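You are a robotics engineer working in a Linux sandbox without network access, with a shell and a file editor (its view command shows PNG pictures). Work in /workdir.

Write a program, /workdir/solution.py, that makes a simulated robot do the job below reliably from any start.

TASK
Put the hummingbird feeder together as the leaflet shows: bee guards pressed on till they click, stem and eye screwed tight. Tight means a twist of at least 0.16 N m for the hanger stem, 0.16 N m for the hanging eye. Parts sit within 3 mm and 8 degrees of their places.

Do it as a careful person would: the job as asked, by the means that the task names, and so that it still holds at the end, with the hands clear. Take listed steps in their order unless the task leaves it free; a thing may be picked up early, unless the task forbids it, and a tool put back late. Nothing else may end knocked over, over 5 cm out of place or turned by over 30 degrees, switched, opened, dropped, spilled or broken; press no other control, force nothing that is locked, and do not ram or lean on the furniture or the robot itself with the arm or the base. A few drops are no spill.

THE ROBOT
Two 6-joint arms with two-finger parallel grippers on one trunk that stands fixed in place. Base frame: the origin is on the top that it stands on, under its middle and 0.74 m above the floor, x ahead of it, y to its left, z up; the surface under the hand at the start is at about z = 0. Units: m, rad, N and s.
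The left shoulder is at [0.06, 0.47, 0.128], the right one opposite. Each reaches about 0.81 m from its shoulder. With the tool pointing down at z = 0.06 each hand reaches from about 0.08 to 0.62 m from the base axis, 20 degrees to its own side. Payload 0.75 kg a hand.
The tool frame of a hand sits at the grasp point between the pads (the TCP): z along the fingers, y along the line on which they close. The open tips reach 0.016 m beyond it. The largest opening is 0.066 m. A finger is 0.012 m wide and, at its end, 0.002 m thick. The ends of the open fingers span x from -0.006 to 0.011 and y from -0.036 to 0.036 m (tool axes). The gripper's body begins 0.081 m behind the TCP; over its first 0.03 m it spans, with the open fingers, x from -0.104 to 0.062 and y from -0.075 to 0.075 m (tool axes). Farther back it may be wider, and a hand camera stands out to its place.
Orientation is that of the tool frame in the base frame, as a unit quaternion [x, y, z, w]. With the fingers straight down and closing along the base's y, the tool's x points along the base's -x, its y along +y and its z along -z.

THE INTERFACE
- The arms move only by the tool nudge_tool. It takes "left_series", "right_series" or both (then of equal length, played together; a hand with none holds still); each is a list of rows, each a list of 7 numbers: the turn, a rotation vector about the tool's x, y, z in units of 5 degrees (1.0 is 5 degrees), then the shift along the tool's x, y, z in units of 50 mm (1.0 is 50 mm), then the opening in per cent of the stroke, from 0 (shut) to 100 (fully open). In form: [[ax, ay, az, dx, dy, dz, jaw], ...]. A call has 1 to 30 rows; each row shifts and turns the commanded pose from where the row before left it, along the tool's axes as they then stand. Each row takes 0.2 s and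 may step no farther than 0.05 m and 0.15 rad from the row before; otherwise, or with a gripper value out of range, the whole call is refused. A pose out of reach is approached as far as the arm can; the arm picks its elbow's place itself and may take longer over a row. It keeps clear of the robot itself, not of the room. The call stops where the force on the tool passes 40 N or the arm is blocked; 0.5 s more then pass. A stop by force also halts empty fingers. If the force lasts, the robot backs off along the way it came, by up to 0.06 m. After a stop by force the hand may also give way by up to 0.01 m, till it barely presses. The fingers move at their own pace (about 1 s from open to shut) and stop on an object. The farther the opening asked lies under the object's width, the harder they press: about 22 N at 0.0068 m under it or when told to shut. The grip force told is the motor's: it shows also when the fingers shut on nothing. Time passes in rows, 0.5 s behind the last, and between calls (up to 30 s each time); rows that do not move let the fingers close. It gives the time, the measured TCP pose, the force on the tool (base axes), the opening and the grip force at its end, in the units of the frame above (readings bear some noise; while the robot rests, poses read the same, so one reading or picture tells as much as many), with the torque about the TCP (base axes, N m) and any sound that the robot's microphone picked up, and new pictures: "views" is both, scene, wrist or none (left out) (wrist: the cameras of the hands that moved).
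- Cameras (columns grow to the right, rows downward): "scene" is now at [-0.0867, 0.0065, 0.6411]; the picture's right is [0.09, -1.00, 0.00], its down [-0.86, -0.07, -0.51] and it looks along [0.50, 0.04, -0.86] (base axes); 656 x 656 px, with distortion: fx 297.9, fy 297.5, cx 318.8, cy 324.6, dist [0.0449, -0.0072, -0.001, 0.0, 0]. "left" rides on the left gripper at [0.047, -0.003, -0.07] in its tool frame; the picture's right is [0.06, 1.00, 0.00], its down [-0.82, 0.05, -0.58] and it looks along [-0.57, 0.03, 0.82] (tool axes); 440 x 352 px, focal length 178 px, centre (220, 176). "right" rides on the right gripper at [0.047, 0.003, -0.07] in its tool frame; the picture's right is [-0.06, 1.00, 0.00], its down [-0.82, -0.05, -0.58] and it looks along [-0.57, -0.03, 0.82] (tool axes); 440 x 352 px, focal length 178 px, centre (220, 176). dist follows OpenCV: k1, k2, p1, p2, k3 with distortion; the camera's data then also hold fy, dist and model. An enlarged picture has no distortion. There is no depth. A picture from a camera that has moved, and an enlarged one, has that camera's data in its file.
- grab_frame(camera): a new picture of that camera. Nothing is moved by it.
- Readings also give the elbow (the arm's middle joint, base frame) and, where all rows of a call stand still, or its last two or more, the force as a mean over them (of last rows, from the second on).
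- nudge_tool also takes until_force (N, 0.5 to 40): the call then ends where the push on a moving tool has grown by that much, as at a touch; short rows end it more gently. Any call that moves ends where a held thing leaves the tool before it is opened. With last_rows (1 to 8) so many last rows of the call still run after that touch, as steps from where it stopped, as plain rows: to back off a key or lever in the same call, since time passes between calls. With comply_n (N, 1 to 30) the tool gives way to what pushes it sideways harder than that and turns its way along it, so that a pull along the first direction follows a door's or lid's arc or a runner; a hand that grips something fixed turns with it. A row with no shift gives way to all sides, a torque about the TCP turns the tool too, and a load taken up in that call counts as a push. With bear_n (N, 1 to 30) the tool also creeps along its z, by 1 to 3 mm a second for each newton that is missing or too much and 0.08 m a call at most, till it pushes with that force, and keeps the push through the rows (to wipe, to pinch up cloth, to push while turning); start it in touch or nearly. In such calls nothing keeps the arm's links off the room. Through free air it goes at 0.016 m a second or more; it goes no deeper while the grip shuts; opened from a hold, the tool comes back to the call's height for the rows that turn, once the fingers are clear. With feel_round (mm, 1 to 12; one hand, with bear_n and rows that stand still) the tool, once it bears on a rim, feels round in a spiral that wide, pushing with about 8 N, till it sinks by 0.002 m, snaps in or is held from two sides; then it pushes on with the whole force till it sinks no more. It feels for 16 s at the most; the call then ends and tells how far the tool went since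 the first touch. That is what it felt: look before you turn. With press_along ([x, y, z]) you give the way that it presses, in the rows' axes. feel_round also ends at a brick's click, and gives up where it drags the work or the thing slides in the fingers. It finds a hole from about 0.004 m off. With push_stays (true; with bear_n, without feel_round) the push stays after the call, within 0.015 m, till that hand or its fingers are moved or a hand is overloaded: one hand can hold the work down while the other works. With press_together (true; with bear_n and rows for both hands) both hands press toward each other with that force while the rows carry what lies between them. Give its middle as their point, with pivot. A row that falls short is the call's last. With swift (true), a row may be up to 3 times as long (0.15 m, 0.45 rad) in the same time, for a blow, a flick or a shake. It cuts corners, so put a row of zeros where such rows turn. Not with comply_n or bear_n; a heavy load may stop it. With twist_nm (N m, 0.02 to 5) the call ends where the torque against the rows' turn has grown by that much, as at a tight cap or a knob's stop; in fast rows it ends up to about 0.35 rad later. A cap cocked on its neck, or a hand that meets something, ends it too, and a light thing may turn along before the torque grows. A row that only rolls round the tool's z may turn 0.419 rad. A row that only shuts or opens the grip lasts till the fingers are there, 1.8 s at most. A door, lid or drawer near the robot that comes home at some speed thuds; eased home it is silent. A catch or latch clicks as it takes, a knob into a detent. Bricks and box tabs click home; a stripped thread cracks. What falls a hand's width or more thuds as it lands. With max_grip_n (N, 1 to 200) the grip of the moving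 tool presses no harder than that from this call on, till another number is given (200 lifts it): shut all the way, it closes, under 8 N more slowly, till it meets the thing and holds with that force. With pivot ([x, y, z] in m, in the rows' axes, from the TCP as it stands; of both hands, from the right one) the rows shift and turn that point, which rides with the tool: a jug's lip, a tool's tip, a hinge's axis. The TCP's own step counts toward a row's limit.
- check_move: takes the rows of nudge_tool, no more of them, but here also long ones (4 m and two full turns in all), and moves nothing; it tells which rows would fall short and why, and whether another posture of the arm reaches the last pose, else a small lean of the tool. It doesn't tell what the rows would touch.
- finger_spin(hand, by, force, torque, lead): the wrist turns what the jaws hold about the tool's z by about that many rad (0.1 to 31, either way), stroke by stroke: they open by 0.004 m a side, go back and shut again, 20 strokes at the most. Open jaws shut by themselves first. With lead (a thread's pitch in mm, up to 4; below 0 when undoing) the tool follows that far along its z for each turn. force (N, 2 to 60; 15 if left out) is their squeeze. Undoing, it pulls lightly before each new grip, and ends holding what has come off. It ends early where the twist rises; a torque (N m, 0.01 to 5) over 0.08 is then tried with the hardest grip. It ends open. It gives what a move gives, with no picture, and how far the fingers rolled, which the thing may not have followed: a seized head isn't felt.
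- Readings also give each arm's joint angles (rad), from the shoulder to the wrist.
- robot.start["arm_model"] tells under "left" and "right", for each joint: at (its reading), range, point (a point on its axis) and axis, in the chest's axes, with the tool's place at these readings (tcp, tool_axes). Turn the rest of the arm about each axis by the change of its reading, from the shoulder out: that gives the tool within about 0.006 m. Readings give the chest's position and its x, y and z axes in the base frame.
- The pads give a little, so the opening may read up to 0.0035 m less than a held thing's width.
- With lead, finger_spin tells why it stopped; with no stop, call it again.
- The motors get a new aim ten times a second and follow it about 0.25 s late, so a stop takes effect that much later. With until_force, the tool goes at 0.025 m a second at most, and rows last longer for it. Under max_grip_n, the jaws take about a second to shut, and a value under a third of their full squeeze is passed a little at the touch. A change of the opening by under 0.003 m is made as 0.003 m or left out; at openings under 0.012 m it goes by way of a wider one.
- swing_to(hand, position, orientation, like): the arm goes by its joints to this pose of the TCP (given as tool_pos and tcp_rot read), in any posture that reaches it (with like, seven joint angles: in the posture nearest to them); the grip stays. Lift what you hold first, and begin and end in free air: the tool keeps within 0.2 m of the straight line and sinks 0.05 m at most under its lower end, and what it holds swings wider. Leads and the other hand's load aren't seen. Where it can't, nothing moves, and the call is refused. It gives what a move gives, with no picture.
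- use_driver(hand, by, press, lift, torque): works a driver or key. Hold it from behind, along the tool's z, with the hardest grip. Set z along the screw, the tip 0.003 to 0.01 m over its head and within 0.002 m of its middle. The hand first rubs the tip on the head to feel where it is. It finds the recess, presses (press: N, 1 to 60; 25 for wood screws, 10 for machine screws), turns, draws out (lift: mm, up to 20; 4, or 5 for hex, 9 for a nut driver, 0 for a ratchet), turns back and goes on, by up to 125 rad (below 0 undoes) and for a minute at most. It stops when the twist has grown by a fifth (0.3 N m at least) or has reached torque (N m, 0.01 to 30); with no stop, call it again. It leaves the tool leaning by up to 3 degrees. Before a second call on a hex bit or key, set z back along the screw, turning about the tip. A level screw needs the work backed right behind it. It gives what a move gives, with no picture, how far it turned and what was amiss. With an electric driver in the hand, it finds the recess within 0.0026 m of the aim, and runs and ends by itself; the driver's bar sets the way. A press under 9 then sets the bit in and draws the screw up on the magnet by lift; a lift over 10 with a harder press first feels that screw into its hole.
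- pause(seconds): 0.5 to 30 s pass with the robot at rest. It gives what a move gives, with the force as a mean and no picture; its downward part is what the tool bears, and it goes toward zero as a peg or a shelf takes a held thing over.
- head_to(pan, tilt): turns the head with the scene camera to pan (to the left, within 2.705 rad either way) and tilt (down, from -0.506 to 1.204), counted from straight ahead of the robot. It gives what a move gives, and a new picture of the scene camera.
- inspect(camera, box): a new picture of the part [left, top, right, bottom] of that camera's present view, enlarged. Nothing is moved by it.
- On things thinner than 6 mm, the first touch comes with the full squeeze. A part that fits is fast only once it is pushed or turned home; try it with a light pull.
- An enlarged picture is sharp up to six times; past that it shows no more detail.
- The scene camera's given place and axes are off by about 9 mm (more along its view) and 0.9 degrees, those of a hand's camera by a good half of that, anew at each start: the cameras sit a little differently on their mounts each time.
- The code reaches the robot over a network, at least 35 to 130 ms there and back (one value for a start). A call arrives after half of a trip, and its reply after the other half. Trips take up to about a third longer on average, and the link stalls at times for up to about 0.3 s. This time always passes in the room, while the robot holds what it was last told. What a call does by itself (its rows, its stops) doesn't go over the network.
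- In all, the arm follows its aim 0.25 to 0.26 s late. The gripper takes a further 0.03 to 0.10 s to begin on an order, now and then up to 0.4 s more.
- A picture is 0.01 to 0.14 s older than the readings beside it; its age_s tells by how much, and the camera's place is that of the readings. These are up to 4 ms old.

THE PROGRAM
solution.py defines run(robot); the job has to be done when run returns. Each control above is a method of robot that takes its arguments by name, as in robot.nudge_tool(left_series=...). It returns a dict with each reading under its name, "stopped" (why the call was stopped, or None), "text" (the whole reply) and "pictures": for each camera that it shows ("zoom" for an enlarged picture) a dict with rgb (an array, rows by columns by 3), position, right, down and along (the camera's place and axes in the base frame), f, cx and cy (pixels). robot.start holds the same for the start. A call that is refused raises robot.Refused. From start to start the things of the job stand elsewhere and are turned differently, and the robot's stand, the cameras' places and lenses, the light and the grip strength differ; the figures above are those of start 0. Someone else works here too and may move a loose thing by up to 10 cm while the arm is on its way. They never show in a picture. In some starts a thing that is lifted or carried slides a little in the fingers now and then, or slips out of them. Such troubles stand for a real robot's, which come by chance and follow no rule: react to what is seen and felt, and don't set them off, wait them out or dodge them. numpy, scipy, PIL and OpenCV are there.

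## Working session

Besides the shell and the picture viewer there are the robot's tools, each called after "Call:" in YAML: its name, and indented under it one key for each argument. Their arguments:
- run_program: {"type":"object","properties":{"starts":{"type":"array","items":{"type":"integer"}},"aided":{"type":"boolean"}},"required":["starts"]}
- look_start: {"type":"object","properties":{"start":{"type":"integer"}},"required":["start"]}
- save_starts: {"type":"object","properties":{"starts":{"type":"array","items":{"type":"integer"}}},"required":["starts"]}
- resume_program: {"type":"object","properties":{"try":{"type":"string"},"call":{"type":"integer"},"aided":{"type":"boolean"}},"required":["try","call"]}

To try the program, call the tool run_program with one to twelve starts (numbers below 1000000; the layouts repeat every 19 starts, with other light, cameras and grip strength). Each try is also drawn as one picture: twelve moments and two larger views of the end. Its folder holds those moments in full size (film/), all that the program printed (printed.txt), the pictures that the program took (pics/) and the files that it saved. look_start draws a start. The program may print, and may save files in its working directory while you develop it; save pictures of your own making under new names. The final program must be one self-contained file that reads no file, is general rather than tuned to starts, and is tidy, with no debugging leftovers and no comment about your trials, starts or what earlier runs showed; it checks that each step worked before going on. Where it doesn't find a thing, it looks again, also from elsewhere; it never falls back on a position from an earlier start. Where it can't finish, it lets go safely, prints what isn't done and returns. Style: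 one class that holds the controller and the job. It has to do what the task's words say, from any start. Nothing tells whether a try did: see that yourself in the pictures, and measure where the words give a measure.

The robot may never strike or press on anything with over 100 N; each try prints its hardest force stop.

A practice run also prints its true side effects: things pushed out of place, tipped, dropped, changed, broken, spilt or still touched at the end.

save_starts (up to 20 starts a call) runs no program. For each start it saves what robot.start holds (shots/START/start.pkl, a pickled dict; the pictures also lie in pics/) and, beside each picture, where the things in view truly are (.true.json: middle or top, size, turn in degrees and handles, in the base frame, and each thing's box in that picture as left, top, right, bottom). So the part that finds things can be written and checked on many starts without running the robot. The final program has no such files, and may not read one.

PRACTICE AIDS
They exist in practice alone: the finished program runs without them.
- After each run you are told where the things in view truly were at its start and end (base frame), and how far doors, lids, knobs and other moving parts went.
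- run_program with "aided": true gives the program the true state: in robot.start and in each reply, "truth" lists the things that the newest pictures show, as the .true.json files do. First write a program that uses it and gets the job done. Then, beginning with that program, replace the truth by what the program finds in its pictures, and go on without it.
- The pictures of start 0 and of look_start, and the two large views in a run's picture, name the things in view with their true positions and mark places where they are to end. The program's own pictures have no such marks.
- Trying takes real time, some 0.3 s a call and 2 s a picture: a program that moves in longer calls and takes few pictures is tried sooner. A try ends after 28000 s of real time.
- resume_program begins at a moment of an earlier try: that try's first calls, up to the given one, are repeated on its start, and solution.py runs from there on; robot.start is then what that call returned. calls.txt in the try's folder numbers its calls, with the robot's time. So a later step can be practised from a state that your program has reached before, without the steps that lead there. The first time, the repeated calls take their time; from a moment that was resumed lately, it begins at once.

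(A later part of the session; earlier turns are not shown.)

```bash
cd /workdir && cat src/c_class.py
```

```text
# ---------------------------------------------------------------- the controller and the job

SLACK = np.r_[[0.25 * MM] * 3, [0.1 * DEG] * 3]  # what the model of an arm leaves unexplained
FIT_ERROR = np.r_[[0.08 * MM] * 3, [0.15 * DEG] * 3]  # what no fit of an outline gets below
WORK_PLACE = np.array([0.26, 0, 0])  # from here both arms reach all round the feeder
WORK_ROOM = 0.13
SLIDE = np.r_[[0.7 * MM] * 3, [1.2 * DEG] * 3]  # how far a part may creep in the fingers
TILTS = (0, 12, -12, 24, -24, 36, -36, 46, -46)
STAND_UP_TILTS = (34, 38, 30)
SKEWS = (0, 11, -11, 22, -22)
ROLLS = np.linspace(-2.75, 2.75, 56)
SEATED_TWIST = 0.07
TIGHT_TWISTS = (0.23, 0.23, 0.23, 0.22, 0.21, 0.2, 0.19, 0.18)  # stroke by stroke, in case the fingers slip
TRIES = 6
COLOURS = ("red", "gold", "white")


class Feeder:
    """Finds the parts, drives both arms and builds the feeder."""

    def __init__(self, robot):
        self.robot = robot
        self.P = np.zeros((0, 0))
        self.head = self.node(None, np.eye(4), np.zeros(6))
        self.scene = self.camera("scene", self.head, np.eye(4), 10 * MM, 0.9 * DEG)
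        self.arms = [self.new_arm(side) for side in SHOULDERS]
        self.parts = [self.node(None, np.eye(4), np.zeros(6), kind=kind, shape=SHAPES[kind],
                                known=False, fitted=False, snug=False, secure=False, bearer=None, seat=None)
                      for kind, spec in KINDS.items() for _ in range(spec.count)]
        self.dish, self.cover, self.stem = self.parts[0], self.parts[1], self.parts[-3]
        self.fixed_heights = robot_heights()
        self.sounds, self.stopped = [], ""
        self.setbacks, self.dice = 0, np.random.default_rng(0)

    # ------------------------------------------------------------ the filter

    def allot(self, sigma):
        """Adds unknowns with these standard deviations to the filter."""
        size = len(self.P)
        self.P = np.pad(self.P, (0, len(sigma)))
        self.P[size:, size:] = np.diag(np.square(sigma))
        return slice(size, len(self.P))

    def node(self, parent, T, sigma, **more):
        """A frame whose pose on its parent is estimated."""
        return Record(parent=parent, T=T, columns=self.allot(sigma), side=None, **more)

    def camera(self, name, parent, T, off_place, off_axes):
        picture = self.robot.start["pictures"][name]
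        lens = view_of(picture, None)
        return self.node(parent, T, [off_place] * 3 + [off_axes] * 3, name=name,
                         f=lens.f, centre=lens.centre, size=lens.size)

    def new_arm(self, side):
        read = self.read_tool(side, self.robot.start)
        q = backward(side, read)
        arm = Record(side=side, q=q, aim=q, bias=np.zeros(6), base=np.zeros(3),
                     opening=STROKE, width=self.robot.start[side + "_width"], parked=False,
                     angles=self.robot.start[side + "_joint angles"],
                     mount=inverse(read) @ camera_pose(self.robot.start["pictures"][side]),
                     columns=self.allot([0.012] * 3 + [0.05] * 3 + [0.012, 0.008, 0.006]))
        arm.tool = self.node(arm, np.eye(4), SLACK)
        arm.camera = self.camera(side, arm.tool, arm.mount, 5 * MM, 0.5 * DEG)
        return arm

    def pose(self, node):
        if node is None:
            return np.eye(4)
        if node.side:
            return shift(node.base) @ forward(node.side, node.q + node.bias)
        return self.pose(node.parent) @ node.T

    def place(self, part):
        return carry(self.pose(part), part.shape.middle[None])[0]

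    def sensitivity(self, node):
        """How each unknown moves a frame, as twists in the base frame."""
        if node is not None and not node.side:
            G = self.sensitivity(node.parent)
            G[:, node.columns] += adjoint(self.pose(node))
            return G
        G = np.zeros((6, len(self.P)))
        if node is not None:
            frames = links(node.side, node.q + node.bias)
            joints = [adjoint(shift(node.base) @ T)[:, 3 + axis] for T, axis in zip(frames, JOINT_AXES)]
            G[:, node.columns] = np.c_[np.transpose(joints), np.eye(6, 3)]
        return G

    def relation(self, node, other):
        """A frame's pose as seen from another, and how each unknown changes it."""
        T = self.pose(node)
        return (inverse(self.pose(other)) @ T,
                adjoint(inverse(T)) @ (self.sensitivity(node) - self.sensitivity(other)))

    def absorb(self, J, H, pull, floor):
        """Takes in a measurement of the twist J x, unless it is too surprising."""
        soften = np.linalg.inv(np.eye(6) + H @ np.diag(floor ** 2))
        H, pull, cross = soften @ H, soften @ pull, self.P @ J.T
        blend = np.linalg.inv(np.eye(6) + H @ J @ cross)
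        change = cross @ blend @ pull
        if (blend @ pull) @ (J @ change) > 36:
            return False
        self.P -= cross @ blend @ H @ cross.T
        self.P = (self.P + self.P.T) / 2 + np.diag((0.01 * change) ** 2)
        for arm in self.arms:
            arm.bias, arm.base = arm.bias + change[arm.columns][:6], arm.base + change[arm.columns][6:]
        for node in self.nodes():
            node.T = node.T @ step(change[node.columns])
        return True

    def nodes(self):
        return [self.scene] + [n for arm in self.arms for n in (arm.tool, arm.camera)] + self.parts

    def loosen(self, node, sigma):
        """Allows for a shift and turn of about this size, along the base axes."""
        self.P[node.columns, node.columns] += spread(self.pose(node), sigma)

    def assume(self, part, parent, T, sigma):
        """Forgets what was known of a part and puts it at T on a parent."""
        part.parent, part.T, part.known = parent, T, True
        self.P[part.columns], self.P[:, part.columns] = 0, 0
        self.loosen(part, sigma)

    @staticmethod
    def forget(part):
        part.parent = None
        part.known = part.fitted = part.snug = part.secure = False

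    def attach(self, part, parent):
        """From now on the part moves with this parent."""
        A = np.eye(len(self.P))
        part.T, A[part.columns] = self.relation(part, parent)
        part.parent, self.P = parent, A @ self.P @ A.T

    # ------------------------------------------------------------ looking

    def picture(self, camera, middle=None, extent=0.0):
        """A picture, or an enlarged one of this many pixels round a pixel."""
        if middle is None or extent > 0.9 * camera.size[1]:
            picture = self.robot.grab_frame(camera=camera.name)["pictures"][camera.name]
        else:
            half = camera.size / 2 * max(extent / camera.size[1], 1 / 6)
            middle = np.clip(middle, half, camera.size - half)
            box = [int(edge) for edge in np.r_[middle - half, middle + half]]
            picture = self.robot.inspect(camera=camera.name, box=box)["pictures"]["zoom"]
        for arm in self.arms:
            if camera is arm.camera:
                arm.q = backward(arm.side, camera_pose(picture) @ inverse(arm.mount))
        return view_of(picture, camera)

    def close_up(self, camera, *parts, margin=12 * MM):
        """An enlarged picture that just holds these parts."""
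        points = np.concatenate([carry(self.relation(part, camera)[0], part.shape.points) for part in parts])
        pixels = project(camera, points)
        low, high = pixels.min(0), pixels.max(0)
        extent = (high - low).max() + 2 * margin * camera.f / points[:, 2].mean()
        return self.picture(camera, (low + high) / 2, extent)

    def hidden(self, view, part):
        """The pixels in which the arms or higher parts may hide a part."""
        mask = blank(view)
        to_camera, level = inverse(self.pose(view.camera)), self.place(part)[2]
        for other in self.parts:
            if other.known and other is not part.parent and self.place(other)[2] > level:
                silhouette(view, other.shape, to_camera @ self.pose(other), mask)
        for arm in self.arms:
            pieces = [np.concatenate(pair) for finger in fingers(arm.width) for pair in zip(finger, finger[1:])]
            if view.camera is self.scene:
                forearm = inverse(self.pose(arm.tool)) @ links(arm.side, arm.q)[2]
                pieces += GRIPPER_PIECES + [carry(forearm, FOREARM_BODY)]
            for piece in pieces:
                points = carry(to_camera @ self.pose(arm.tool), piece)
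                if points[:, 2].min() > 5 * MM:
                    paint(mask, project(view, points))
        return grown(mask, int(2 + 0.5 * MM * view.f / self.relation(part, view.camera)[0][2, 3].clip(0.07)))

    def observe(self, view, part, window=None, variants=(np.eye(4),)):
        """Looks for a part where it is expected.  True: found, and the filter has learnt from it;
        False: it isn't there; None: the picture doesn't show enough of that place."""
        expected, J = self.relation(part, view.camera)
        middle = carry(expected, part.shape.middle[None])[0]
        if middle[2] < 0.03:
            return None
        hidden = self.hidden(view, part)
        if len(outline(view, part.shape, expected, hidden)[0]) < 14:
            return None
        scale = view.f / middle[2]
        floor = FIT_ERROR + np.r_[[0.1 / scale] * 3, [0.1 / scale / part.shape.radius] * 3]
        doubt = J @ self.P @ J.T + np.diag(floor ** 2)
        if window is None:
            across = (expected[:3, :3] @ adjoint(shift(-part.shape.middle))[:3])
            across = np.c_[np.eye(2), -middle[:2] / middle[2]] @ across
            window = 3.2 * np.sqrt(np.linalg.eigvalsh(across @ doubt @ across.T)[-1])
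        start = expected
        if window * scale > 2 + 0.5 * MM * scale or len(variants) > 1:
            start = match_silhouette(view, part.shape, expected @ np.array(variants), window * scale, hidden)[1]
        fit = fit_outline(view, part.shape, start, expected, doubt, hidden)
        return bool(fit and fit.share > 0.5 and self.absorb(J, fit.H, fit.pull, floor))

    def tint(self, view, part):
        """How much of a part's place in a picture has its colour; None if little of it is in view."""
        T = self.relation(part, view.camera)[0]
        middle = project(view, carry(T, part.shape.middle[None])[0])
        whole = silhouette(view, part.shape, T, blank(view)) > 0
        visible = whole & (self.hidden(view, part) == 0)
        if ((middle > 0) & (middle < view.size)).all() and visible.sum() > max(0.15 * whole.sum(), 12):
            return colour_map(view, part.shape.colour)[visible].mean()
        return None

    def looks_seated(self, view, part):
        """Whether a picture shows a part on the feeder; None if it can't tell."""
        tint = self.tint(view, part)
        return None if tint is None else bool(tint > (0.85 if part.kind == "moat" else 0.4))

    def track_feeder(self, camera, slide, spin):
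        """Finds the feeder after it may have shifted and turned by about this much.  Gives the turn."""
        before = self.pose(self.cover)
        self.loosen(self.cover, self.on_table(self.cover, before, slide, spin))
        turns = turn(Z, np.arange(-1, 1.01, 1 / 12) * min(3 * spin, 36 * DEG))
        view = self.close_up(camera, self.cover, margin=12 * MM + 3 * slide)
        require(self.observe(view, self.cover, 3 * slide, turns), "the feeder isn't where it was seen")
        return abs(gap(before, self.pose(self.cover))[5])

    def in_sight(self, camera, poses, places):
        """Which places a hand camera at these poses shows clear of the open fingers."""
        points = carry(inverse(poses), places)
        u, v = np.moveaxis(project(camera, points) / camera.size, -1, 0)
        return ((points[..., 2] > 0.06) & (points[..., 2] < 0.35) & (abs(u - 0.5) < 0.45) & (v > 0.06)
                & ((v < 0.38) | (abs(u - 0.5) < 0.11) & (v < 0.8)))

    def bulk(self, part):
        return SHAPES["bowl"] if part is self.dish else SHAPES[part.kind]

    def loose_parts(self):
        return [part for part in self.parts if part.known and part.parent is None]

    def look_around(self, arm):
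        """Corrects the arm's model by the parts that its camera shows, the loneliest part first."""
        parts = self.loose_parts()
        places = np.array([self.place(part) for part in parts])
        seen = self.in_sight(arm.camera, self.pose(arm.camera), places)

        def loneliness(k):
            return min([apart(places[k], places[j]) for j, other in enumerate(parts)
                        if j != k and other.shape.colour == parts[k].shape.colour] + [1])

        order = [parts[k] for k in sorted(np.flatnonzero(seen), key=loneliness, reverse=True)]
        view = self.picture(arm.camera)
        before = self.P.copy(), arm.bias, arm.base, [node.T for node in self.nodes()]
        for first in range(min(3, len(order))):
            results = [self.observe(view, part) for part in order[first:] + order[:first]]
            if results.count(True) >= 2 * results.count(False):
                return
            self.P, arm.bias, arm.base = before[0].copy(), before[1], before[2]
            for node, T in zip(self.nodes(), before[3]):
                node.T = T

    def calibrate(self, arm):
        """Shows the hand camera a few groups of parts, each time with another turn of the wrist."""
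        self.take_turn(arm)
        chart = self.chart()
        spots = MAP_PLACES[::16, ::16].reshape(-1, 2)
        spots = spots[(abs(apart(spots, SHOULDERS[arm.side]) - 0.38) < 0.12) & (spots[:, 0] > 0.15)]
        bearings = heading(spots - SHOULDERS[arm.side][:2])
        for yaw, tilt in ((0, 0), (70, -20), (140, 0), (-60, 20), (-130, -15)):
            poses = (shift(np.c_[spots, np.full(len(spots), 0.14)]) @ turn(Z, bearings + yaw * DEG)
                     @ DOWN @ turn(Y, tilt * DEG))
            parts = self.loose_parts()
            seen = self.in_sight(arm.camera, poses @ arm.camera.T, np.array([self.place(p) for p in parts]))
            cost = 3 * apart(spots, self.pose(arm.tool)[:3, 3]) - 2 * np.sqrt(seen.sum(1))
            best = self.cheapest(arm, poses, cost, STROKE, chart, roomy=True)
            if best is not None:
                self.travel(arm, poses[best], chart)
                self.look_around(arm)

    # ------------------------------------------------------------ finding the parts

    def turn_head(self, pan, tilt):
        picture = self.robot.head_to(pan=pan, tilt=tilt)["pictures"]["scene"]
        self.head.T = camera_pose(picture)
        return view_of(picture, self.scene)

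    def ground(self, view, pixel):
        """The place on the table, or on the cover, of a low thing that is seen at this pixel."""
        T, deck = self.pose(view.camera), self.pose(self.cover)[2, 3] + DECK * MM
        place = cast(view, T, pixel, deck + 0.01)
        if not (self.cover.known and apart(place, self.place(self.cover)) < 0.08):
            place = cast(view, T, pixel, 0.01)
        return place - [0, 0, 0.01]

    def strange_blobs(self, view, colour):
< truncated lines 294-357 >
..., extent)

    def take_stock(self):
        """Finds the feeder anew and sees which parts are on it."""
        self.track_feeder(self.scene, 35 * MM, 30 * DEG)
        view, found = self.close_up(self.scene, self.cover, margin=0.04), self.cover.T

        def agreement(fifths):
            self.cover.T = found @ turn(Z, fifths * 72 * DEG)
            return sum(bool(self.looks_seated(view, part)) for part in self.parts[2:] if part.fitted)

        agreement(max(range(5), key=agreement))
        for part in self.parts[2:]:
            if part.fitted and self.looks_seated(view, part) is False:
                self.forget(part)
        for part in self.missing():
            part.bearer, seats = self.free_seats(part.kind, [0])
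            for part.seat in seats if part.kind == self.next_kind() else ():
                self.assume(part, part.bearer, part.seat, np.zeros(6))
                if self.looks_seated(view, part):
                    self.count_as_seated(part)
                    break
                self.forget(part)

    def survey(self):
        """Looks over the table, with the arms out of the way, until all parts are known.
        Where the scene camera doesn't show them all, the hand cameras search too."""
        for arm in self.arms:
            self.park(arm)
        for pan, tilt in ((0, 1.05), (0.35, 0.9), (-0.35, 0.9)):
            view = self.turn_head(pan, tilt)
            if not pan and not self.cover.known:
                self.fixed_heights = np.maximum(robot_heights(), leaflet_heights(view, self.pose(self.scene)))
            if not pan and self.cover.fitted:
                self.take_stock()
            for part in self.loose_parts():
                tint = self.tint(view, part)
                part.known = part.fitted or tint is None or tint > 0.25
            self.search(view)
            if not self.missing():
                return
        for arm in self.arms:
            shoulder = SHOULDERS[arm.side]
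            self.take_turn(arm)
            for inward, stretch, yaw in ((0, 0.35, 0), (35, 0.45, 0), (55, 0.45, -70), (70, 0.35, 0)):
                side = -np.sign(shoulder[1]) * DEG
                self.travel(arm, shift(shoulder) @ turn(Z, side * inward) @ shift([stretch, 0, 0.06])
                            @ turn(Z, side * yaw) @ DOWN, self.chart())
                self.search(self.picture(arm.camera))
                if not self.missing():
                    return
        raise RuntimeError("not found: " + ", ".join(part.kind for part in self.missing()))

    # ------------------------------------------------------------ moving

    @staticmethod
    def read_tool(side, reply):
        T = shift(reply[side + "_tool_pos"])
        T[:3, :3] = Rotation.from_quat(reply[side + "_tcp_rot"]).as_matrix()
        return T

    def take_readings(self, reply):
        for arm in self.arms:
            q = backward(arm.side, self.read_tool(arm.side, reply))
            keep, columns = np.exp(-abs(q - arm.q).max() / 0.3), arm.tool.columns
            arm.tool.T = step(keep * gap(np.eye(4), arm.tool.T))
            self.P[columns] *= keep
            self.P[:, columns] *= keep
            self.P[columns, columns] += (1 - keep ** 2) * np.diag(SLACK ** 2)
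            arm.q, arm.width, arm.angles = q, reply[arm.side + "_width"], reply[arm.side + "_joint angles"]
        self.sounds += str(reply.get("heard", "")).replace(",", " ").split()
        return reply

    def joints(self, arm, T):
        """The joint readings at which the tool truly stands at T."""
        return backward(arm.side, shift(-arm.base) @ T @ inverse(arm.tool.T)) - arm.bias

    def aim_for(self, arm, q, sense=0, force=0.0):
        """Where to aim the joints so that, coming in this sense, they stop at q and press down so hard."""
        lever, held = levers(arm.side, q), self.load(arm)
        force -= KINDS[held.kind].weight if held else 0
        return (q + np.array([1, np.linalg.norm(lever[0])]) @ (SAG + sense * FRICTION)
                - force * lever[:, 2] * [0, 1, 1, 0, 0, 0] / STIFFNESS)

    def take_command(self, arm):
        """Makes the arm's command known, by giving it one that keeps the arm where it is."""
        arm.aim = self.aim_for(arm, arm.q)
        T = forward(arm.side, arm.aim)
        with suppress(self.robot.Refused):
            self.take_readings(self.robot.swing_to(hand=arm.side, position=T[:3, 3].tolist(), like=list(arm.angles),
                                                   orientation=Rotation.from_matrix(T[:3, :3]).as_quat().tolist()))

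    def send(self, arm, aims, **options):
        """Commands these joint angles, one row each unless the step is too long.  It ends early
        where the arm falls short or meets the twist that the options name."""
        path = [arm.aim]
        for aim in aims:
            twist, change = gap(*forward(arm.side, np.array([path[-1], aim]))), aim - path[-1]
            angle = max(np.linalg.norm(twist[3:]), abs(change).max())
            count = int(max(np.linalg.norm(twist[:3]) / 0.047, angle / (0.14 if change[:5].any() else 0.41))) + 1
            path += list(np.linspace(path[-1], aim, count + 1)[1:])
        for first in range(0, len(path) - 1, 30):
            poses = forward(arm.side, np.array(path[first:first + 31]))
            steps = gap(poses[:-1], poses[1:]).round(9)
            rows = np.c_[steps[:, 3:] / (5 * DEG), steps[:, :3] / 0.05, np.full(len(steps), min(arm.opening / STROKE, 1) * 100)]
            reply = self.take_readings(self.robot.nudge_tool(**{arm.side + "_series": rows.tolist()}, **options))
            arm.aim, held = path[first + len(rows)], self.load(arm)
            self.stopped, short = reply["stopped"] or "", "out of reach" in reply["text"]
            for other in self.arms if self.stopped else [arm] if short else []:
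                self.take_command(other)
            if held and (arm.width < 2 * MM or "left the tool" in self.stopped):
                self.lose(held)
            require(not self.stopped or "twist_nm" in options and "torque" in self.stopped, self.stopped)
            if self.stopped or short:
                return

    def lose(self, part):
        if part.fitted:
            self.count_as_seated(part)
        else:
            self.forget(part)
        raise RuntimeError(f"the {part.kind} has slipped out of the fingers")

    def follow(self, arm, goals):
        """Goes through these joint readings, one row each, aiming past them by what sag and friction take."""
        aims, reached, sense = [], arm.q, np.zeros(6)
        for goal in goals:
            moves = abs(goal - reached) > 0.0012
            sense, reached = np.where(moves, np.sign(goal - reached), sense), np.where(moves, goal, reached)
            aims.append(self.aim_for(arm, goal, sense))
        self.send(arm, aims + aims[-1:])

    def drive(self, arm, path, pace):
        """Follows a path of joint readings, starting and ending gently."""
        path = np.vstack([arm.q, path])
        poses = forward(arm.side, path)
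        steps = gap(poses[:-1], poses[1:])
        length = np.maximum(np.linalg.norm(steps[:, :3], axis=1) / 0.04, np.linalg.norm(steps[:, 3:], axis=1) / 0.125)
        length = np.r_[0, np.cumsum(length + 1e-9)] / pace
        speeds = [0.3]
        while sum(speeds) < length[-1]:
            ramp = 0.3 + 0.35 * np.arange(len(speeds) + 1)
            speeds = np.minimum(np.minimum(ramp, ramp[::-1]), 1)
        times = np.cumsum(speeds) / sum(speeds) * length[-1]
        self.follow(arm, np.transpose([np.interp(times, length, column) for column in path.T]))

    def glide(self, arm, T, pace=1.0):
        """Moves the tool to T in a straight line."""
        here = self.pose(arm.tool)
        twist = gap(here, T)
        self.drive(arm, self.joints(arm, np.array([here @ step(twist * k / 6) for k in range(1, 7)])), pace)

    def settle(self, arm, T, sideways, upward):
        """Moves the tool to T and corrects until it reads within these distances of it.  The last
        millimetres are left to shoulder and wrist; a joint that sticks is urged on harder."""
        urge = np.zeros(6)
        for _ in range(5):
            off, before = (T - self.pose(arm.tool))[:3, 3], arm.q
            if np.hypot(*off[:2]) < sideways and abs(off[2]) < upward:
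                break
            if np.hypot(*off[:2]) > 4 * MM or abs(off[2]) > 8 * MM:
                self.glide(arm, T, pace=0.5)
            else:
                change = self.fine_move(arm, off, [upward, sideways, sideways])
                self.follow(arm, [arm.q + change + urge * np.sign(change)])
                urge = np.where(abs(arm.q - before) < 0.4 * abs(change), urge + 0.003, 0)

    def confirm(self, arm, T, tolerance):
        require(np.linalg.norm((self.pose(arm.tool) - T)[:3, 3]) < tolerance, "the hand hasn't got to its aim")

    def fine_move(self, arm, offset, tolerances):
        """The turns of shoulder and wrist that shift the tool, less those too small to be worth it."""
        lever = levers(arm.side, arm.q)[[1, 3, 4]]
        change = np.linalg.solve(lever.T, offset)
        change *= abs(change) * np.linalg.norm(lever, axis=1) > 0.6 * np.array(tolerances)
        return np.r_[0, change[0], 0, change[1:], 0]

    def push(self, arm, force):
        """Presses straight down with about this force."""
        aim = self.aim_for(arm, arm.q, np.array([0, 1, 1, 0, 0, 0]), force)
        self.send(arm, np.linspace(arm.aim, aim, int(abs(aim - arm.aim).max() / 0.02) + 2)[1:])

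    def set_jaw(self, arm, opening):
        arm.opening = opening
        self.send(arm, [arm.aim])

    def load(self, arm):
        return next((part for part in self.parts if part.known and part.parent is arm.tool), None)

    def chart(self, *ignored):
        """The heights of all that stands on the table, with three sizes of margin."""
        pieces = []
        for part in self.parts:
            if part.known and not any(part is other for other in ignored + tuple(map(self.load, self.arms))):
                for shape in (SHAPES["dish"], SHAPES["bowl"]) if part is self.dish else (part.shape,):
                    points = carry(self.pose(part), shape.points)
                    pieces += [points[piece] for piece in shape.pieces]
        heights = np.zeros_like(self.fixed_heights)
        for piece in sorted(pieces, key=lambda points: points[:, 2].max()):
            paint(heights, (piece[:, :2] - MAP_CORNER) / CELL, float(piece[:, 2].max()))
        heights = np.maximum(heights, self.fixed_heights)
        return Record(tight=grown(heights, 1) + 0.5 * MM, wide=grown(heights, 4) + 6 * MM,
                      roomy=grown(heights, 8) + 14 * MM)

    def is_clear(self, arm, q, opening, chart, roomy=False):
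        """Whether the arm touches nothing at these joint readings; roomy: with room for travel."""
        frames = shift(arm.base) @ np.array(links(arm.side, q + arm.bias))
        tips, held = fingers(min(opening, STROKE)).reshape(-1, 3), self.load(arm)
        if held and roomy:
            tips = np.r_[tips, carry(held.T, self.bulk(held).points[::5])]
        clear = reachable(arm.side, q) & spares_robot(arm.side, forward(arm.side, q))
        for T, points, heights in ((frames[-1], tips, chart.roomy if roomy else chart.tight),
                                   (frames[-1], GRIPPER_BODY, chart.wide), (frames[2], FOREARM_BODY, chart.wide)):
            points = carry(T, points)
            clear &= (points[..., 2] > look_up(heights, points)).all(-1)
        return clear

    def feasible(self, arm, poses, cost, opening, chart, roomy=False, lift=0.0):
        """Which of these tool poses the arm can take, and leave by lifting, the cheapest first."""
        q = self.joints(arm, np.array([poses, rise(lift / 2) @ poses, rise(lift) @ poses]))
        order = np.flatnonzero(reachable(arm.side, q).all(0) & np.isfinite(cost))
        order = order[np.argsort(cost[order], kind="stable")]
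        for first in range(0, len(order), 24):
            batch = order[first:first + 24]
            yield from batch[self.is_clear(arm, q[:, batch], opening, chart, roomy).all(0)]

    def cheapest(self, *arguments, **options):
        return next(self.feasible(*arguments, **options), None)

    def effort(self, arm, poses):
        """About how many seconds the arm needs to get to these tool poses."""
        seconds = abs((self.joints(arm, poses) - arm.q) * [2.5, 2.5, 2, 1.7, 1.7, 1.7]).max(-1)
        return seconds + 4 * self.whim(len(poses))

    def whim(self, count):
        """A share of chance in the costs after repeated setbacks, so that other ways get tried."""
        return max(self.setbacks - 1, 0) * self.dice.random(count)

    def travel(self, arm, T, chart):
        """Goes to a tool pose by the joints, over and round what is in the way."""
        here, shoulder = self.pose(arm.tool), np.array(SHOULDERS[arm.side])

        def detours(pose):
            inward = np.r_[shoulder[:2] - pose[:2, 3], 0] / apart(shoulder, pose[:3, 3])
            offsets = [inward * pull + [ahead, 0, up] for up in (0, 0.03, 0.06, 0.1, 0.15)
                       for pull, ahead in ((0, 0), (0.06, 0), (0.14, 0), (0, 0.1), (0, -0.08))]
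            return self.joints(arm, shift(offsets) @ pose)

        def between(a, b):
            return np.linspace(a, b, int(abs((b - a) * [1, 1, 1, 0.5, 0.5, 0.3]).max() / 0.025) + 2)

        def is_free(a, b):
            path = between(a, b)
            away = np.minimum(*(np.linalg.norm(forward(arm.side, path)[:, :3, 3] - forward(arm.side, end)[:3, 3], axis=1)
                                for end in (arm.q, goal)))
            opening = max(arm.width, arm.opening)
            return (self.is_clear(arm, path[away > 0.015], opening, chart, True).all()
                    and self.is_clear(arm, path[away > 0.004], opening, chart).all())

        goal = self.joints(arm, T)
        outs = [q for q in detours(here) if is_free(arm.q, q)]
        ins = [q for q in detours(T) if is_free(q, goal)]
        ways = sorted(((a, b) for a in outs for b in ins), key=lambda way: np.linalg.norm(
            np.diff([arm.q, *way, goal], axis=0), axis=1).sum())
        for a, b in ways:
            if is_free(a, b):
                arm.parked = False
                path = np.vstack([between(arm.q, a), between(a, b), between(b, goal)])
                self.drive(arm, path, pace=0.8 if self.load(arm) else 1.0)
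                return self.confirm(arm, T, 20 * MM)
        raise RuntimeError("there is no free way")

    def park(self, arm):
        """Brings an arm out of the other's way and out of the scene camera's view."""
        if not arm.parked:
            home = shift([0.28, SHOULDERS[arm.side][1], 0.25]) @ DOWN
            self.travel(arm, home, self.chart())
            arm.parked = True

    def take_turn(self, arm):
        for other in self.arms:
            if other is not arm:
                self.park(other)
```

```bash
cd /workdir && sed -n 290,360p src/c_class.py; cat src/d_job.py
```

```text
            place = cast(view, T, pixel, 0.01)
        return place - [0, 0, 0.01]

    def strange_blobs(self, view, colour):
        """The blobs of a colour over the free table that no known part accounts for."""
        T, explained = self.pose(view.camera), blank(view)
        for part in self.parts:
            shape = SHAPES["bowl" if colour == "white" and part is self.dish else part.kind]
            if part.known and (shape.colour in (colour, "warm") or part is self.cover and colour == "white"):
                silhouette(view, shape, inverse(T) @ self.pose(part), explained, int(shape.colour in (colour, "warm")))
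        scale = view.f / T[2, 3]
        mask = (colour_map(view, colour) > 0.5) & (grown(explained, int(1 + 2 * MM * scale)) == 0)
        _, _, stats, middles = cv2.connectedComponentsWithStats(grown(mask.astype(np.uint8), int(1.5 * MM * scale)))
        for (left, top, wide, high, area), middle in zip(stats[1:], middles[1:]):
            place = self.ground(view, middle)
            if (area > 15 * (MM * scale) ** 2 and look_up(self.fixed_heights, place) == 0
                    and -0.07 < place[0] < 0.8 and abs(place[1]) < 0.65):
                whole = min(left, top) > 0 and (np.array([left + wide, top + high]) < view.size).all()
                yield middle, max(wide, high) * (inverse(T) @ np.r_[place, 1])[2] / view.f, whole

    def identify(self, view, colour, middle, extent):
        """Takes a blob for the missing part whose silhouette fits it best, if one does."""
        T, place, choices = self.pose(view.camera), self.ground(view, middle), []
        for kind, spec in KINDS.items():
            shape = SHAPES[kind]
            if shape.colour.replace("warm", "red") != colour or not 0.7 < extent / shape.radius < 3.6:
                continue
            poses = []
            for tilt in spec.leans:
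                period = 360 if tilt else spec.period
                yaws = np.arange(0, period or 1, 4 if kind == "cover" else 12) * DEG
                poses.append(resting(kind, place, yaws, tilt * DEG))
            poses = np.concatenate(poses)
            window = (4 * MM + min(0.5 * shape.radius, 0.02)) * view.f / np.linalg.norm(T[:3, 3] - place)
            score, pose = match_silhouette(view, shape, inverse(T) @ poses, window, blank(view))
            pose = T @ pose
            best = poses[np.abs(poses[:, :3, :3] - pose[:3, :3]).sum((1, 2)).argmin()]
            pixel = project(view, carry(inverse(T), pose[None, :3, 3]))[0]
            choices.append((score, kind, shift(cast(view, T, pixel, best[2, 3]) - best[:3, 3]) @ best))
        if choices:
            score, kind, pose = max(choices, key=lambda choice: choice[0])
            part = next((p for p in self.missing() if p.kind == kind), None)
            if part and score > 0.5:
                self.assume(part, None, pose, self.on_table(part, pose, 0.1, 10 * DEG))
                part.known = bool(self.observe(view, part, window=0))

    def on_table(self, part, T, slide, twist):
        """The errors of a part that rests on the table."""
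        return [slide, slide, 0.1 * MM, 0, 0, twist if KINDS[part.kind].period or lean(T) > 0.3 else 0]

    def missing(self):
        return [part for part in self.parts if not part.known]

    def search(self, view):
        """Looks closely at each strange blob of a picture, as long as parts are missing."""
        for colour in COLOURS:
            done = []
            while any(part.shape.colour.replace("warm", "red") == colour for part in self.missing()):
                todo = [middle for middle, _, _ in self.strange_blobs(view, colour)
                        if all(apart(middle, other) > 20 for other in done)]
                if not todo:
                    break
                done.append(todo[0])
                near = self.picture(view.camera, todo[0], 165)
                for shade in COLOURS:
                    for middle, extent, whole in self.strange_blobs(near, shade):
                        if whole:
                            self.identify(near, shade, middle, extent)

    def take_stock(self):
        """Finds the feeder anew and sees which parts are on it."""

    # ------------------------------------------------------------ picking up and putting down

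    def lift_for(self, part):
        """How far the fingers have to rise from a grip to be clear of the part."""
        return max(0.04, np.ptp(carry(self.pose(part), part.shape.points)[:, 2]) + 0.012)

    def choices(self, part, tilts, chart):
        """For each tilt and arm the handiest grasp of a part, as (cost, arm, tool pose)."""
        found, T = [], self.pose(part)
        for rank, (skew, tilt) in enumerate(product(SKEWS if lean(T) > 0.3 else [0], tilts)):
            alike, width = grasps(part.kind, T, tilt, skew)
            for poses in alike[:, None] if lean(T) > 0.3 else [alike]:
                for arm in self.arms:
                    stretch = apart(poses[:, :3, 3] - HAND * poses[:, :3, 2], SHOULDERS[arm.side])
                    cost = self.effort(arm, poses) + 40 * np.maximum(stretch - 0.52, 0) + 2 * arm.parked + 3 * rank
                    best = self.cheapest(arm, poses, cost, width + PLAY, chart, lift=self.lift_for(part))
                    if best is not None:
                        found.append((cost[best], arm, poses[best]))
        return sorted(found, key=lambda choice: choice[0])

    def pick(self, arm, part, grasp):
        """Grips and lifts a part."""
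        self.take_turn(arm)
        hold, lift = inverse(self.pose(part)) @ grasp, rise(self.lift_for(part))
        width = grasps(part.kind, self.pose(part))[1]
        arm.opening = STROKE
        self.travel(arm, lift @ grasp, self.chart())
        self.loosen(part, self.on_table(part, self.pose(part), 1.5 * MM, 2 * DEG))
        for _ in range(3):
            part.known = bool(self.observe(self.picture(arm.camera), part))
            require(part.known, f"the {part.kind} isn't where it was seen")
            grasp = self.pose(part) @ hold
            if apart(self.pose(arm.tool)[:3, 3], grasp[:3, 3]) < 5 * MM:
                break
            self.glide(arm, lift @ grasp)
        arm.opening = width + PLAY
        self.grip(arm, part, grasp, width)
        self.look_at_load(arm)
        self.glide(arm, rise(0.04) @ self.pose(arm.tool), pace=0.6)

    def grip(self, arm, part, grasp, width):
        self.settle(arm, grasp, 1.5 * MM, 1.5 * MM)
        self.confirm(arm, grasp, 5 * MM)
        self.set_jaw(arm, 0)
        if not -5.5 * MM < arm.width - width < 2.5 * MM:
            part.known = part.fitted
            raise RuntimeError(f"the fingers have missed the {part.kind}")
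        self.attach(part, arm.tool)
        part.T = shift([0, -carry(part.T, part.shape.middle[None])[0, 1], 0]) @ part.T
        self.loosen(part, [0.7 * MM, 0.7 * MM, 0.2 * MM, 0.7 * DEG, 0.7 * DEG, 4 * DEG])

    def let_go(self, arm, opening):
        """Takes the push off and opens the fingers."""
        arm.opening = opening
        self.send(arm, [self.aim_for(arm, arm.q)] * 3)

    def look_at_load(self, arm, view=None):
        """Finds the held part in the fingers, also if it has slid in them."""
        part = self.load(arm)
        view = view or self.close_up(arm.camera, part, margin=7 * MM)
        if self.observe(view, part) is False:
            self.loosen(part, [3 * MM] * 3 + [6 * DEG] * 3)
            return self.observe(view, part)
        return True

    def free_spots(self, part):
        """Places with room round them, within easy reach and off the work place, and their costs."""
        taken = self.chart(part).tight > 2 * MM
        room = cv2.distanceTransform((~taken).astype(np.uint8), cv2.DIST_L2, 5) * CELL
        spots, room = MAP_PLACES[::10, ::10].reshape(-1, 2), room[::10, ::10].ravel()
        reach = np.c_[spots[:, 0], abs(spots[:, 1])] - SHOULDERS["left"][:2]
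        stretch, bearing = np.linalg.norm(reach, axis=1), heading(reach)
        need = max(0.04, self.bulk(part).radius + 0.01)
        good = ((room > need) & (abs(stretch - 0.38) < 0.14) & (bearing > -66 * DEG) & (abs(spots[:, 1]) < 0.52)
                & (apart(spots, WORK_PLACE) > WORK_ROOM + 0.01 + need) & (reach[:, 0] > 0))
        cost = (apart(spots, self.place(part)) + 0.5 * apart(spots, WORK_PLACE) + 0.2 * self.whim(len(spots))
                - 6 * np.minimum(room, need + 0.04))
        return np.c_[spots, np.zeros(len(spots))][good], 20 * cost[good]

    def is_handy(self, part, rest, chart):
        """Whether a part that rests so can be taken from straight above or, lying, be stood up."""
        poses, width = grasps(part.kind, rest, STAND_UP_TILTS[0] if lean(rest) > 0.3 else 0)
        poses = poses[:1] if lean(rest) > 0.3 else poses
        return any(self.cheapest(arm, poses, np.zeros(len(poses)), width + 2 * PLAY, chart, lift=0.07) is not None
                   for arm in self.arms)

    def berth(self, arm, part, in_hand, places, tilt, chart):
        """A handy resting pose on one of the places to which this grip can bring a part, or None."""
        spots, spot_costs = places
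        rests = resting(part.kind, np.zeros(3), np.arange(0, 360, 20) * DEG, tilt)
        if tilt:  # a lying part stays on the side that the grip has down
            spins = np.r_[0, 180] if part.kind == "eye" else np.r_[SKEWS, np.add(SKEWS, 180)]
            rests = (rests[:, None] @ turn(Z, spins * DEG))
            level = (rests[0] @ inverse(in_hand))[:, 2]
            rests = rests[:, (abs(level[:, 1]) + level[:, 2]).argmin()]
        cost = np.repeat(spot_costs, len(rests))
        rests = (shift(spots)[:, None] @ rests).reshape(-1, 4, 4)
        poses = rests @ inverse(in_hand)
        q = self.joints(arm, poses)
        cost = cost + self.effort(arm, poses) + 2 * abs(q[:, 3]) + 8 * np.maximum(0.8 - q[:, 4], 0)
        cost[poses[:, 2, 2] > -0.2] = np.inf
        found = islice(self.feasible(arm, poses, cost, STROKE, chart, lift=0.05), 200)
        return next((rests[k] for k in found if self.is_handy(part, rests[k], chart)), None)

    def relay(self, part, places=None):
        """Puts a part down upright on a handier spot; where one move can't do that, lying.
        False if there is no way to."""
        places = places or self.free_spots(part)
        chart, tilt = self.chart(part), lean(self.pose(part))
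        ways = [(0.0, TILTS)] if tilt < 0.3 else [(0.0, STAND_UP_TILTS), (tilt, TILTS)]
        for goal, tilts in ways:
            for _, arm, grasp in self.choices(part, tilts, chart):
                rest = self.berth(arm, part, inverse(grasp) @ self.pose(part), places, goal, chart)
                if rest is not None:
                    self.pick(arm, part, grasp)
                    self.put_down(arm, part, rest)
                    return True
        return False

    def put_down(self, arm, part, rest):
        self.travel(arm, rise(0.04) @ rest @ inverse(part.T), self.chart())
        self.loosen(part, SLIDE)
        self.look_at_load(arm)
        goal = rest @ inverse(part.T)
        self.glide(arm, rise(6 * MM) @ goal, pace=0.6)
        self.glide(arm, rise(-2.5 * MM) @ goal, pace=0.3)
        require(self.pose(arm.tool)[2, 3] < goal[2, 3] + 7 * MM, f"the {part.kind} doesn't get down to the table")
        rest = shift(np.r_[(self.pose(part) - rest)[:2, 3], 0]) @ rest
        self.assume(part, None, rest, self.on_table(part, rest, 2 * MM, 3 * DEG))
        self.let_go(arm, arm.width + 24 * MM)
        self.glide(arm, rise(0.05) @ goal, pace=0.6)

    def fetch(self, kind):
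        """Picks up a part of this kind upright, with the fingers straight down.  Gives the arm."""
        for _ in range(6):
            parts = [part for part in self.loose_parts() if part.kind == kind]
            direct = [choice + (part,) for part in parts if lean(self.pose(part)) < 0.3
                      for choice in self.choices(part, [0], self.chart(part))]
            if direct:
                _, arm, grasp, part = min(direct, key=lambda choice: choice[0])
                self.pick(arm, part, grasp)
                return arm
            neighbours = [other for other in self.loose_parts() if other.kind != kind and not other.secure
                          and any(apart(self.place(other), self.place(part)) < 0.1 for part in parts)]
            if not any(self.relay(part) for part in parts + neighbours):
                break
        raise RuntimeError(f"no {kind} can be gripped")
```

```bash
cd /workdir && cat src/e_fit.py src/f_steps.py
```

```text
    # ------------------------------------------------------------ fitting

    def free_seats(self, kind, yaws):
        """The part that bears this kind of part, and its free seats, turned by these angles."""
        spec = KINDS[kind]
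        base = next(part for part in self.parts if part.kind == spec.base)
        seats = turn(Z, np.arange(spec.count) * 72 * DEG) @ shift(np.array(spec.seat) * MM)
        for part in self.parts:
            if part.kind == kind and part.fitted:
                seats = seats[apart(seats[:, :3, 3], part.seat[:3, 3]) > 0.02]
        return base, (seats[:, None] @ turn(Z, yaws)).reshape(-1, 4, 4)

    def choose_seat(self, arm, part, chart):
        """Takes the handiest seat for the held part: near the arm, with the cover in the hand camera's view."""
        base, seats = self.free_seats(part.kind, np.arange(0, 360, 72 if part.kind == "flower" else 15) * DEG)
        spec, poses = KINDS[part.kind], self.pose(base) @ seats @ inverse(part.T)
        cost = self.effort(arm, poses) + 30 * apart(poses[:, :3, 3], SHOULDERS[arm.side])
        if spec.count > 1:
            cost += 2.5 * abs(wrap(heading(poses[:, :3, 0]) - heading(poses[:, :3, 3] - self.place(base))))
        if spec.threaded:
            cost += 3 * abs(self.joints(arm, poses)[:, 5] + 2.5)
        best = self.cheapest(arm, poses, cost, arm.width + PLAY, chart, lift=(spec.entry + spec.hover) * MM)
        require(best is not None, f"this arm can't bring the {part.kind} to its place")
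        part.bearer, part.seat = base, seats[best]

    def off_seat(self, part):
        """A part's pose as seen from its seat."""
        return inverse(self.pose(part.bearer) @ part.seat) @ self.pose(part)

    def tool_at(self, part, height):
        """The tool pose that holds the gripped part so high over its seat."""
        return self.pose(part.bearer) @ part.seat @ rise(height) @ inverse(part.T)

    def take_aim(self, arm, part):
        """Looks at the held part and at the feeder below it."""
        if part is self.cover:
            view = self.close_up(self.scene, self.cover, self.dish)
            require(self.observe(view, self.cover), "the cover isn't seen in the hand")
            self.dish.known = self.observe(view, self.dish) is not False
            require(self.dish.known, "the dish isn't where it was seen")
            return
        view = self.close_up(arm.camera, self.cover)
        require(self.observe(view, self.cover), "the feeder isn't where it was seen")
        self.loosen(part, SLIDE)
        require(self.look_at_load(arm, view if part is self.stem else None), f"the {part.kind} isn't seen in the hand")
        if part.bearer is self.stem:
            rod = Record(**{**vars(self.stem), "shape": SHAPES["tip" if part.kind == "eye" else "stem"]})
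            self.observe(self.close_up(arm.camera, rod, margin=6 * MM), rod)

    def enter(self, arm, part):
        """Lowers the held part on to its peg or rod by the shoulder alone, which keeps it in line.
        If it stands on the tip, the wrist slides it about under a light push until it drops."""
        entry = KINDS[part.kind].entry * MM
        goal = self.tool_at(part, entry)
        self.settle(arm, rise(3.5 * MM) @ goal, 1.0 * MM, 2 * MM)
        way = entry - 6 * MM - self.off_seat(part)[2, 3]
        down = np.eye(6)[1] * way / levers(arm.side, arm.q)[1, 2]
        self.follow(arm, arm.q + np.linspace(0, 1, 4)[1:, None] * down)
        for k in range(12):
            if self.off_seat(part)[2, 3] < entry - 2.3 * MM:
                return True
            spiral = 0.45 * MM * np.sqrt(k) * np.array([np.cos(2.4 * k), np.sin(2.4 * k)])
            change = self.fine_move(arm, np.r_[(goal - self.pose(arm.tool))[:2, 3] + spiral, 0], [1, 0.4 * MM, 0.4 * MM])
            aim = self.aim_for(arm, arm.q + change, np.sign(change) * 1.8 + [0, 1, 1, 0, 0, 0], 3.0)
            self.send(arm, [aim, aim])
        return False

    def fit(self, arm, part):
        """Brings the held part to its place on the feeder."""
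        spec, chart = KINDS[part.kind], self.chart()
        self.choose_seat(arm, part, chart)
        hover = (spec.entry + spec.hover) * MM
        if part is self.cover:
            aside = np.array(SHOULDERS[arm.side]) - self.place(self.dish)
            self.travel(arm, shift(0.15 * aside / np.linalg.norm(aside) * [1, 1, 0]) @ self.tool_at(part, hover), chart)
            self.loosen(part, SLIDE)
            self.look_at_load(arm)
            self.loosen(self.dish, self.on_table(self.dish, self.pose(self.dish), 1.5 * MM, 0))
            self.take_aim(arm, part)
        else:
            self.loosen(self.cover, self.on_table(self.cover, self.pose(self.cover), 0.5 * MM, 1 * DEG))
        self.travel(arm, self.tool_at(part, hover), chart)
        self.sounds = []
        for _ in range(4):
            self.take_aim(arm, part)
            part.fitted = self.enter(arm, part) and (spec.threaded or self.sink(arm, part))
            if part.fitted:
                break
            self.glide(arm, self.tool_at(part, hover), pace=0.5)
        require(part.fitted, f"the {part.kind} doesn't go on")
        if spec.threaded:
            self.run_down(arm, part)
        else:
            if part.kind == "guard":
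                self.push(arm, 15)
                part.secure = "snap" in self.sounds
            self.leave_on_seat(arm, part)
        self.glide(arm, rise(self.lift_for(part)) @ self.pose(arm.tool), pace=0.6)
        if part is self.cover:
            self.track_feeder(arm.camera, 1 * MM, 1 * DEG)
        else:
            require(self.looks_seated(self.picture(arm.camera), part) is not False, f"the {part.kind} isn't on its seat")

    def sink(self, arm, part):
        """Lowers a part that is on its peg or rod.  True if it gets down to its seat, a guard to its catch."""
        self.glide(arm, self.tool_at(part, -2.5 * MM), pace=0.35)
        limit = (4.5 if part.kind == "guard" else 2.5) * MM
        if self.off_seat(part)[2, 3] > limit:
            self.push(arm, 6)
        return self.off_seat(part)[2, 3] < limit

    def count_as_seated(self, part):
        spin = heading(self.off_seat(part)[:3, 0])
        self.assume(part, part.bearer, part.seat @ turn(Z, spin), [0.5 * MM, 0.5 * MM, 0.3 * MM, 0, 0, 2 * DEG])
        part.fitted, part.secure = True, part.secure or part.kind in ("cover", "flower", "moat")
        if part is self.cover:  # from now on the cover is what shows where the feeder is
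            self.attach(part, None)
            self.attach(self.dish, part)
            self.dish.shape = SHAPES["stud"]

    def leave_on_seat(self, arm, part):
        self.count_as_seated(part)
        wide = 2 * np.hypot(*part.shape.points.T[:2]).max() + 14 * MM
        self.let_go(arm, wide if KINDS[part.kind].threaded else arm.width + PLAY)

    def press_home(self, guard):
        """Presses on a guard's top until it clicks."""
        poses = self.pose(guard) @ rise(guard.shape.top) @ turn(Z, np.arange(24) * 15 * DEG) @ DOWN @ shift([-PAD_X, 0, -TIP_Z])
        chart = self.chart(guard)
        arm = min(self.arms, key=lambda arm: apart(SHOULDERS[arm.side], self.place(guard)))
        cost = abs(wrap(heading(poses[:, :3, 0]) - heading(self.place(guard) - self.place(self.cover))))
        best = self.cheapest(arm, poses, cost, STROKE, chart, lift=0.03)
        require(best is not None, "a guard is out of reach")
        hold = inverse(self.pose(guard)) @ poses[best]
        self.take_turn(arm)
        arm.opening = STROKE
        self.travel(arm, rise(0.025) @ poses[best], self.chart())
        self.track_feeder(arm.camera, 1 * MM, 1 * DEG)
        self.set_jaw(arm, 6 * MM)
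        self.settle(arm, rise(3 * MM) @ self.pose(guard) @ hold, 1 * MM, 2 * MM)
        self.glide(arm, rise(-3 * MM) @ self.pose(guard) @ hold, pace=0.3)
        self.sounds = []
        for force in (14, 20, 26):
            if "snap" not in self.sounds:
                self.push(arm, force)
        self.push(arm, 0)
        height = (self.pose(arm.tool) - self.pose(guard) @ hold)[2, 3]
        guard.secure = "snap" in self.sounds or abs(height) < 2.5 * MM
        self.glide(arm, rise(0.03) @ self.pose(arm.tool), pace=0.6)
        require(guard.secure, "a guard doesn't click")

    # ------------------------------------------------------------ screwing

    def roll(self, arm, end, stride, twist):
        """Rolls the wrist clockwise up to a reading.  True if it met this twist on the way."""
        angles = np.arange(stride, max(end - arm.q[5], 2 * stride), stride)[:30]
        self.send(arm, arm.aim + np.outer(angles, np.eye(6)[5]), twist_nm=twist)
        return bool(self.stopped)

    def regrip(self, arm, part, rolls):
        """Takes a screw anew, with the wrist as far back as this range of rolls allows."""
        poses, width = grasps(part.kind, rise(2 * MM) @ self.pose(part))
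        q = self.joints(arm, poses)
        best = np.where(q[:, 5] > rolls[0], q[:, 5], np.inf).argmin()
        self.send(arm, [np.r_[arm.aim[:5], q[best, 5]]])
        self.grip(arm, part, poses[best], width)

    def run_down(self, arm, part):
        """One stroke on the gripped screw.  True if it has come to its seat, where the feeder turns along."""
        self.push(arm, 2)
        felt = self.roll(arm, ROLLS[-1], 0.3, SEATED_TWIST)
        seen = self.track_feeder(arm.camera, 3 * MM, 30 * DEG) > 10 * DEG
        self.leave_on_seat(arm, part)
        return felt or seen

    def steady(self, helper, arm):
        """Presses the helper's fingertips on the cover, on either side of a flower.
        Gives the range of rolls in which the other hand keeps clear of the helper."""
        skews = np.array([0, -10, 10]) * DEG
        pegs = turn(Z, np.arange(5) * 72 * DEG) @ shift([PEG_CIRCLE * MM, 0, DECK * MM])
        holds = turn(Z, skews) @ shift([6 * MM, 0, 0]) @ turn(Y, 52 * DEG) @ DOWN @ shift([2 * MM, 0, -TIP_Z])
        poses, chart = (self.pose(self.cover) @ pegs[:, None] @ holds).reshape(-1, 4, 4), self.chart()
        starts, shoulder = rise(0.01) @ poses @ rise(-0.07), SHOULDERS[helper.side]
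        handiest = heading(shoulder - self.place(self.cover)) - np.sign(shoulder[1]) * 55 * DEG
        cost = abs(wrap(heading(-poses[:, :3, 2]) - handiest)) + 1.2 * np.tile(abs(skews), 5)
        cost += 5 * np.maximum(0.55 - self.joints(helper, poses)[:, 4], 0)
        cost[~reachable(helper.side, self.joints(helper, starts))] = np.inf
        best = self.cheapest(helper, rise(6 * MM) @ poses, cost, STROKE, chart, lift=0.02)
        require(best is not None, "the other hand can't hold the feeder")
        T = poses[best]
        tools = self.pose(arm.tool) @ turn(Z, ROLLS - arm.q[5])
        clear = np.array([cdist(carry(tool, GRIPPER_BODY), carry(T, GRIPPER_BODY)).min() > 0.022 for tool in tools])
        runs = np.split(np.arange(len(ROLLS)), np.flatnonzero(np.diff(clear)) + 1)
        rolls = ROLLS[max(runs, key=lambda run: clear[run].sum())]
        self.send(arm, [np.r_[arm.aim[:5], rolls[0]]])
        helper.opening = STROKE
        self.travel(helper, starts[best], chart)
        self.glide(helper, rise(0.008) @ T, pace=0.6)
        self.glide(helper, rise(-0.004) @ T, pace=0.3)
        self.push(helper, 12)
        self.confirm(helper, T, 8 * MM)
        return rolls

    def screw_tight(self, part):
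        """Runs a screw down to its seat, then tightens it while the other hand holds the feeder."""
        choices = self.choices(part, [0], self.chart(part))
        require(choices, f"the {part.kind} is out of reach")
        _, arm, grasp = choices[0]
        helper = self.arms[arm is self.arms[0]]
        self.take_turn(arm)
        arm.opening = STROKE
        self.travel(arm, rise(self.lift_for(part)) @ grasp, self.chart())
        hold = inverse(self.pose(part)) @ grasp
        self.track_feeder(arm.camera, 1 * MM, 1 * DEG)
        self.glide(arm, rise(4 * MM) @ self.pose(part) @ hold, pace=0.7)
        for _ in range(16):
            if not part.snug:
                self.regrip(arm, part, ROLLS)
                part.snug = self.run_down(arm, part)
        rolls = self.steady(helper, arm)
        for twist in TIGHT_TWISTS:
            self.track_feeder(arm.camera, 2 * MM, 3 * DEG)
            self.regrip(arm, part, rolls)
            part.secure = self.roll(arm, rolls[-1], 0.05, twist)
            self.leave_on_seat(arm, part)
            if part.secure:
                break
        self.withdraw(helper)
        self.track_feeder(arm.camera, 2 * MM, 3 * DEG)
        self.withdraw(arm)
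        require(part.secure, f"the {part.kind} doesn't get tight")

    # ------------------------------------------------------------ the job

    def withdraw(self, arm):
        """Draws the tool a little up and then back along its fingers, until it is in the clear."""
        here = rise(0.012) @ self.pose(arm.tool)
        path = within_limits(arm.side, self.joints(arm, np.array([here @ rise(-way) for way in np.arange(9) * 0.02])))
        clear = self.is_clear(arm, path, arm.width, self.chart(), True)
        clear[0], clear[-1] = False, True
        self.drive(arm, path[:clear.argmax() + 1], pace=0.6)

    def free_hand(self, arm):
        """Leaves what a hand holds where it is safe, and brings the hand into the clear."""
        part = self.load(arm)
        if part and part.fitted:
            self.leave_on_seat(arm, part)
        elif part:
            self.withdraw(arm)
            tilts = sorted(np.array(KINDS[part.kind].leans) * DEG, key=lambda tilt: abs(tilt - lean(self.pose(part))))
            rests = (self.berth(arm, part, part.T, self.free_spots(part), tilt, self.chart()) for tilt in tilts)
            rest = next((rest for rest in rests if rest is not None), None)
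            require(rest is not None, f"there is no place for the {part.kind}")
            self.put_down(arm, part, rest)
        else:
            self.let_go(arm, arm.width + 12 * MM)
        self.withdraw(arm)

    def attempt(self, action, *arguments):
        """Does a step; after a setback it frees the hands, looks over the table and tries another way."""
        for self.setbacks in range(TRIES):
            try:
                if self.setbacks:
                    self.free_hands()
                    self.survey()
                return action(*arguments)
            except Exception as trouble:
                print("Setback:", trouble)
        raise RuntimeError("too many setbacks")

    def free_hands(self):
        for arm in sorted(self.arms, key=lambda arm: arm.opening == 0):
            if not arm.parked:
                self.free_hand(arm)

    def in_the_way(self, part):
        need = 0.19 if part is self.cover else WORK_ROOM + max(part.shape.radius - 0.018, 0)
        return apart(WORK_PLACE, self.place(part)) < need

    def set_dish(self):
        """Stands the dish on the work place, with room round it."""
        for _ in self.parts:
            blocking = [part for part in self.loose_parts() if part is not self.dish and self.in_the_way(part)]
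            if not any(self.relay(part) for part in blocking):
                break
        require(not blocking, "the work place can't be cleared")
        if apart(self.place(self.dish), WORK_PLACE) > 12 * MM:
            require(self.relay(self.dish, (WORK_PLACE[None], np.zeros(1))), "the dish can't be moved")
        self.dish.secure = True

    def next_kind(self):
        return next((part.kind for part in self.parts[1:] if not part.secure), None)

    def advance(self):
        """Puts the next part on the feeder and makes it fast."""
        kind = self.next_kind()
        if kind == "cover":
            self.set_dish()
        if kind and not any(part.fitted and not part.secure for part in self.parts):
            arm = self.fetch(kind)
            self.fit(arm, self.load(arm))
        for part in self.parts:
            if part.fitted and not part.secure:
                self.screw_tight(part) if KINDS[part.kind].threaded else self.press_home(part)

    def build(self):
        try:
            for arm in self.arms:
                self.take_command(arm)
            self.attempt(self.survey)
            for arm in self.arms[::-1]:
                self.attempt(self.calibrate, arm)
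            self.assemble()
        except Exception as trouble:
            print("Giving up:", trouble)
        self.finish()

    def assemble(self):
        """Works through the leaflet's steps until a last look shows every part in its place."""
        for _ in range(2 * len(self.parts)):
            if self.next_kind():
                self.attempt(self.advance)
            else:
                self.attempt(self.survey)
                if not self.next_kind():
                    return

    def finish(self):
        for _ in range(3):
            try:
                self.free_hands()
                for arm in self.arms:
                    self.park(arm)
                break
            except Exception as trouble:
                print("Setback:", trouble)
        missing = [part.kind for part in self.parts if not part.secure]
        print("Not done: " + ", ".join(missing) if missing else "The feeder is put together.")


def run(robot):
    Feeder(robot).build()
```

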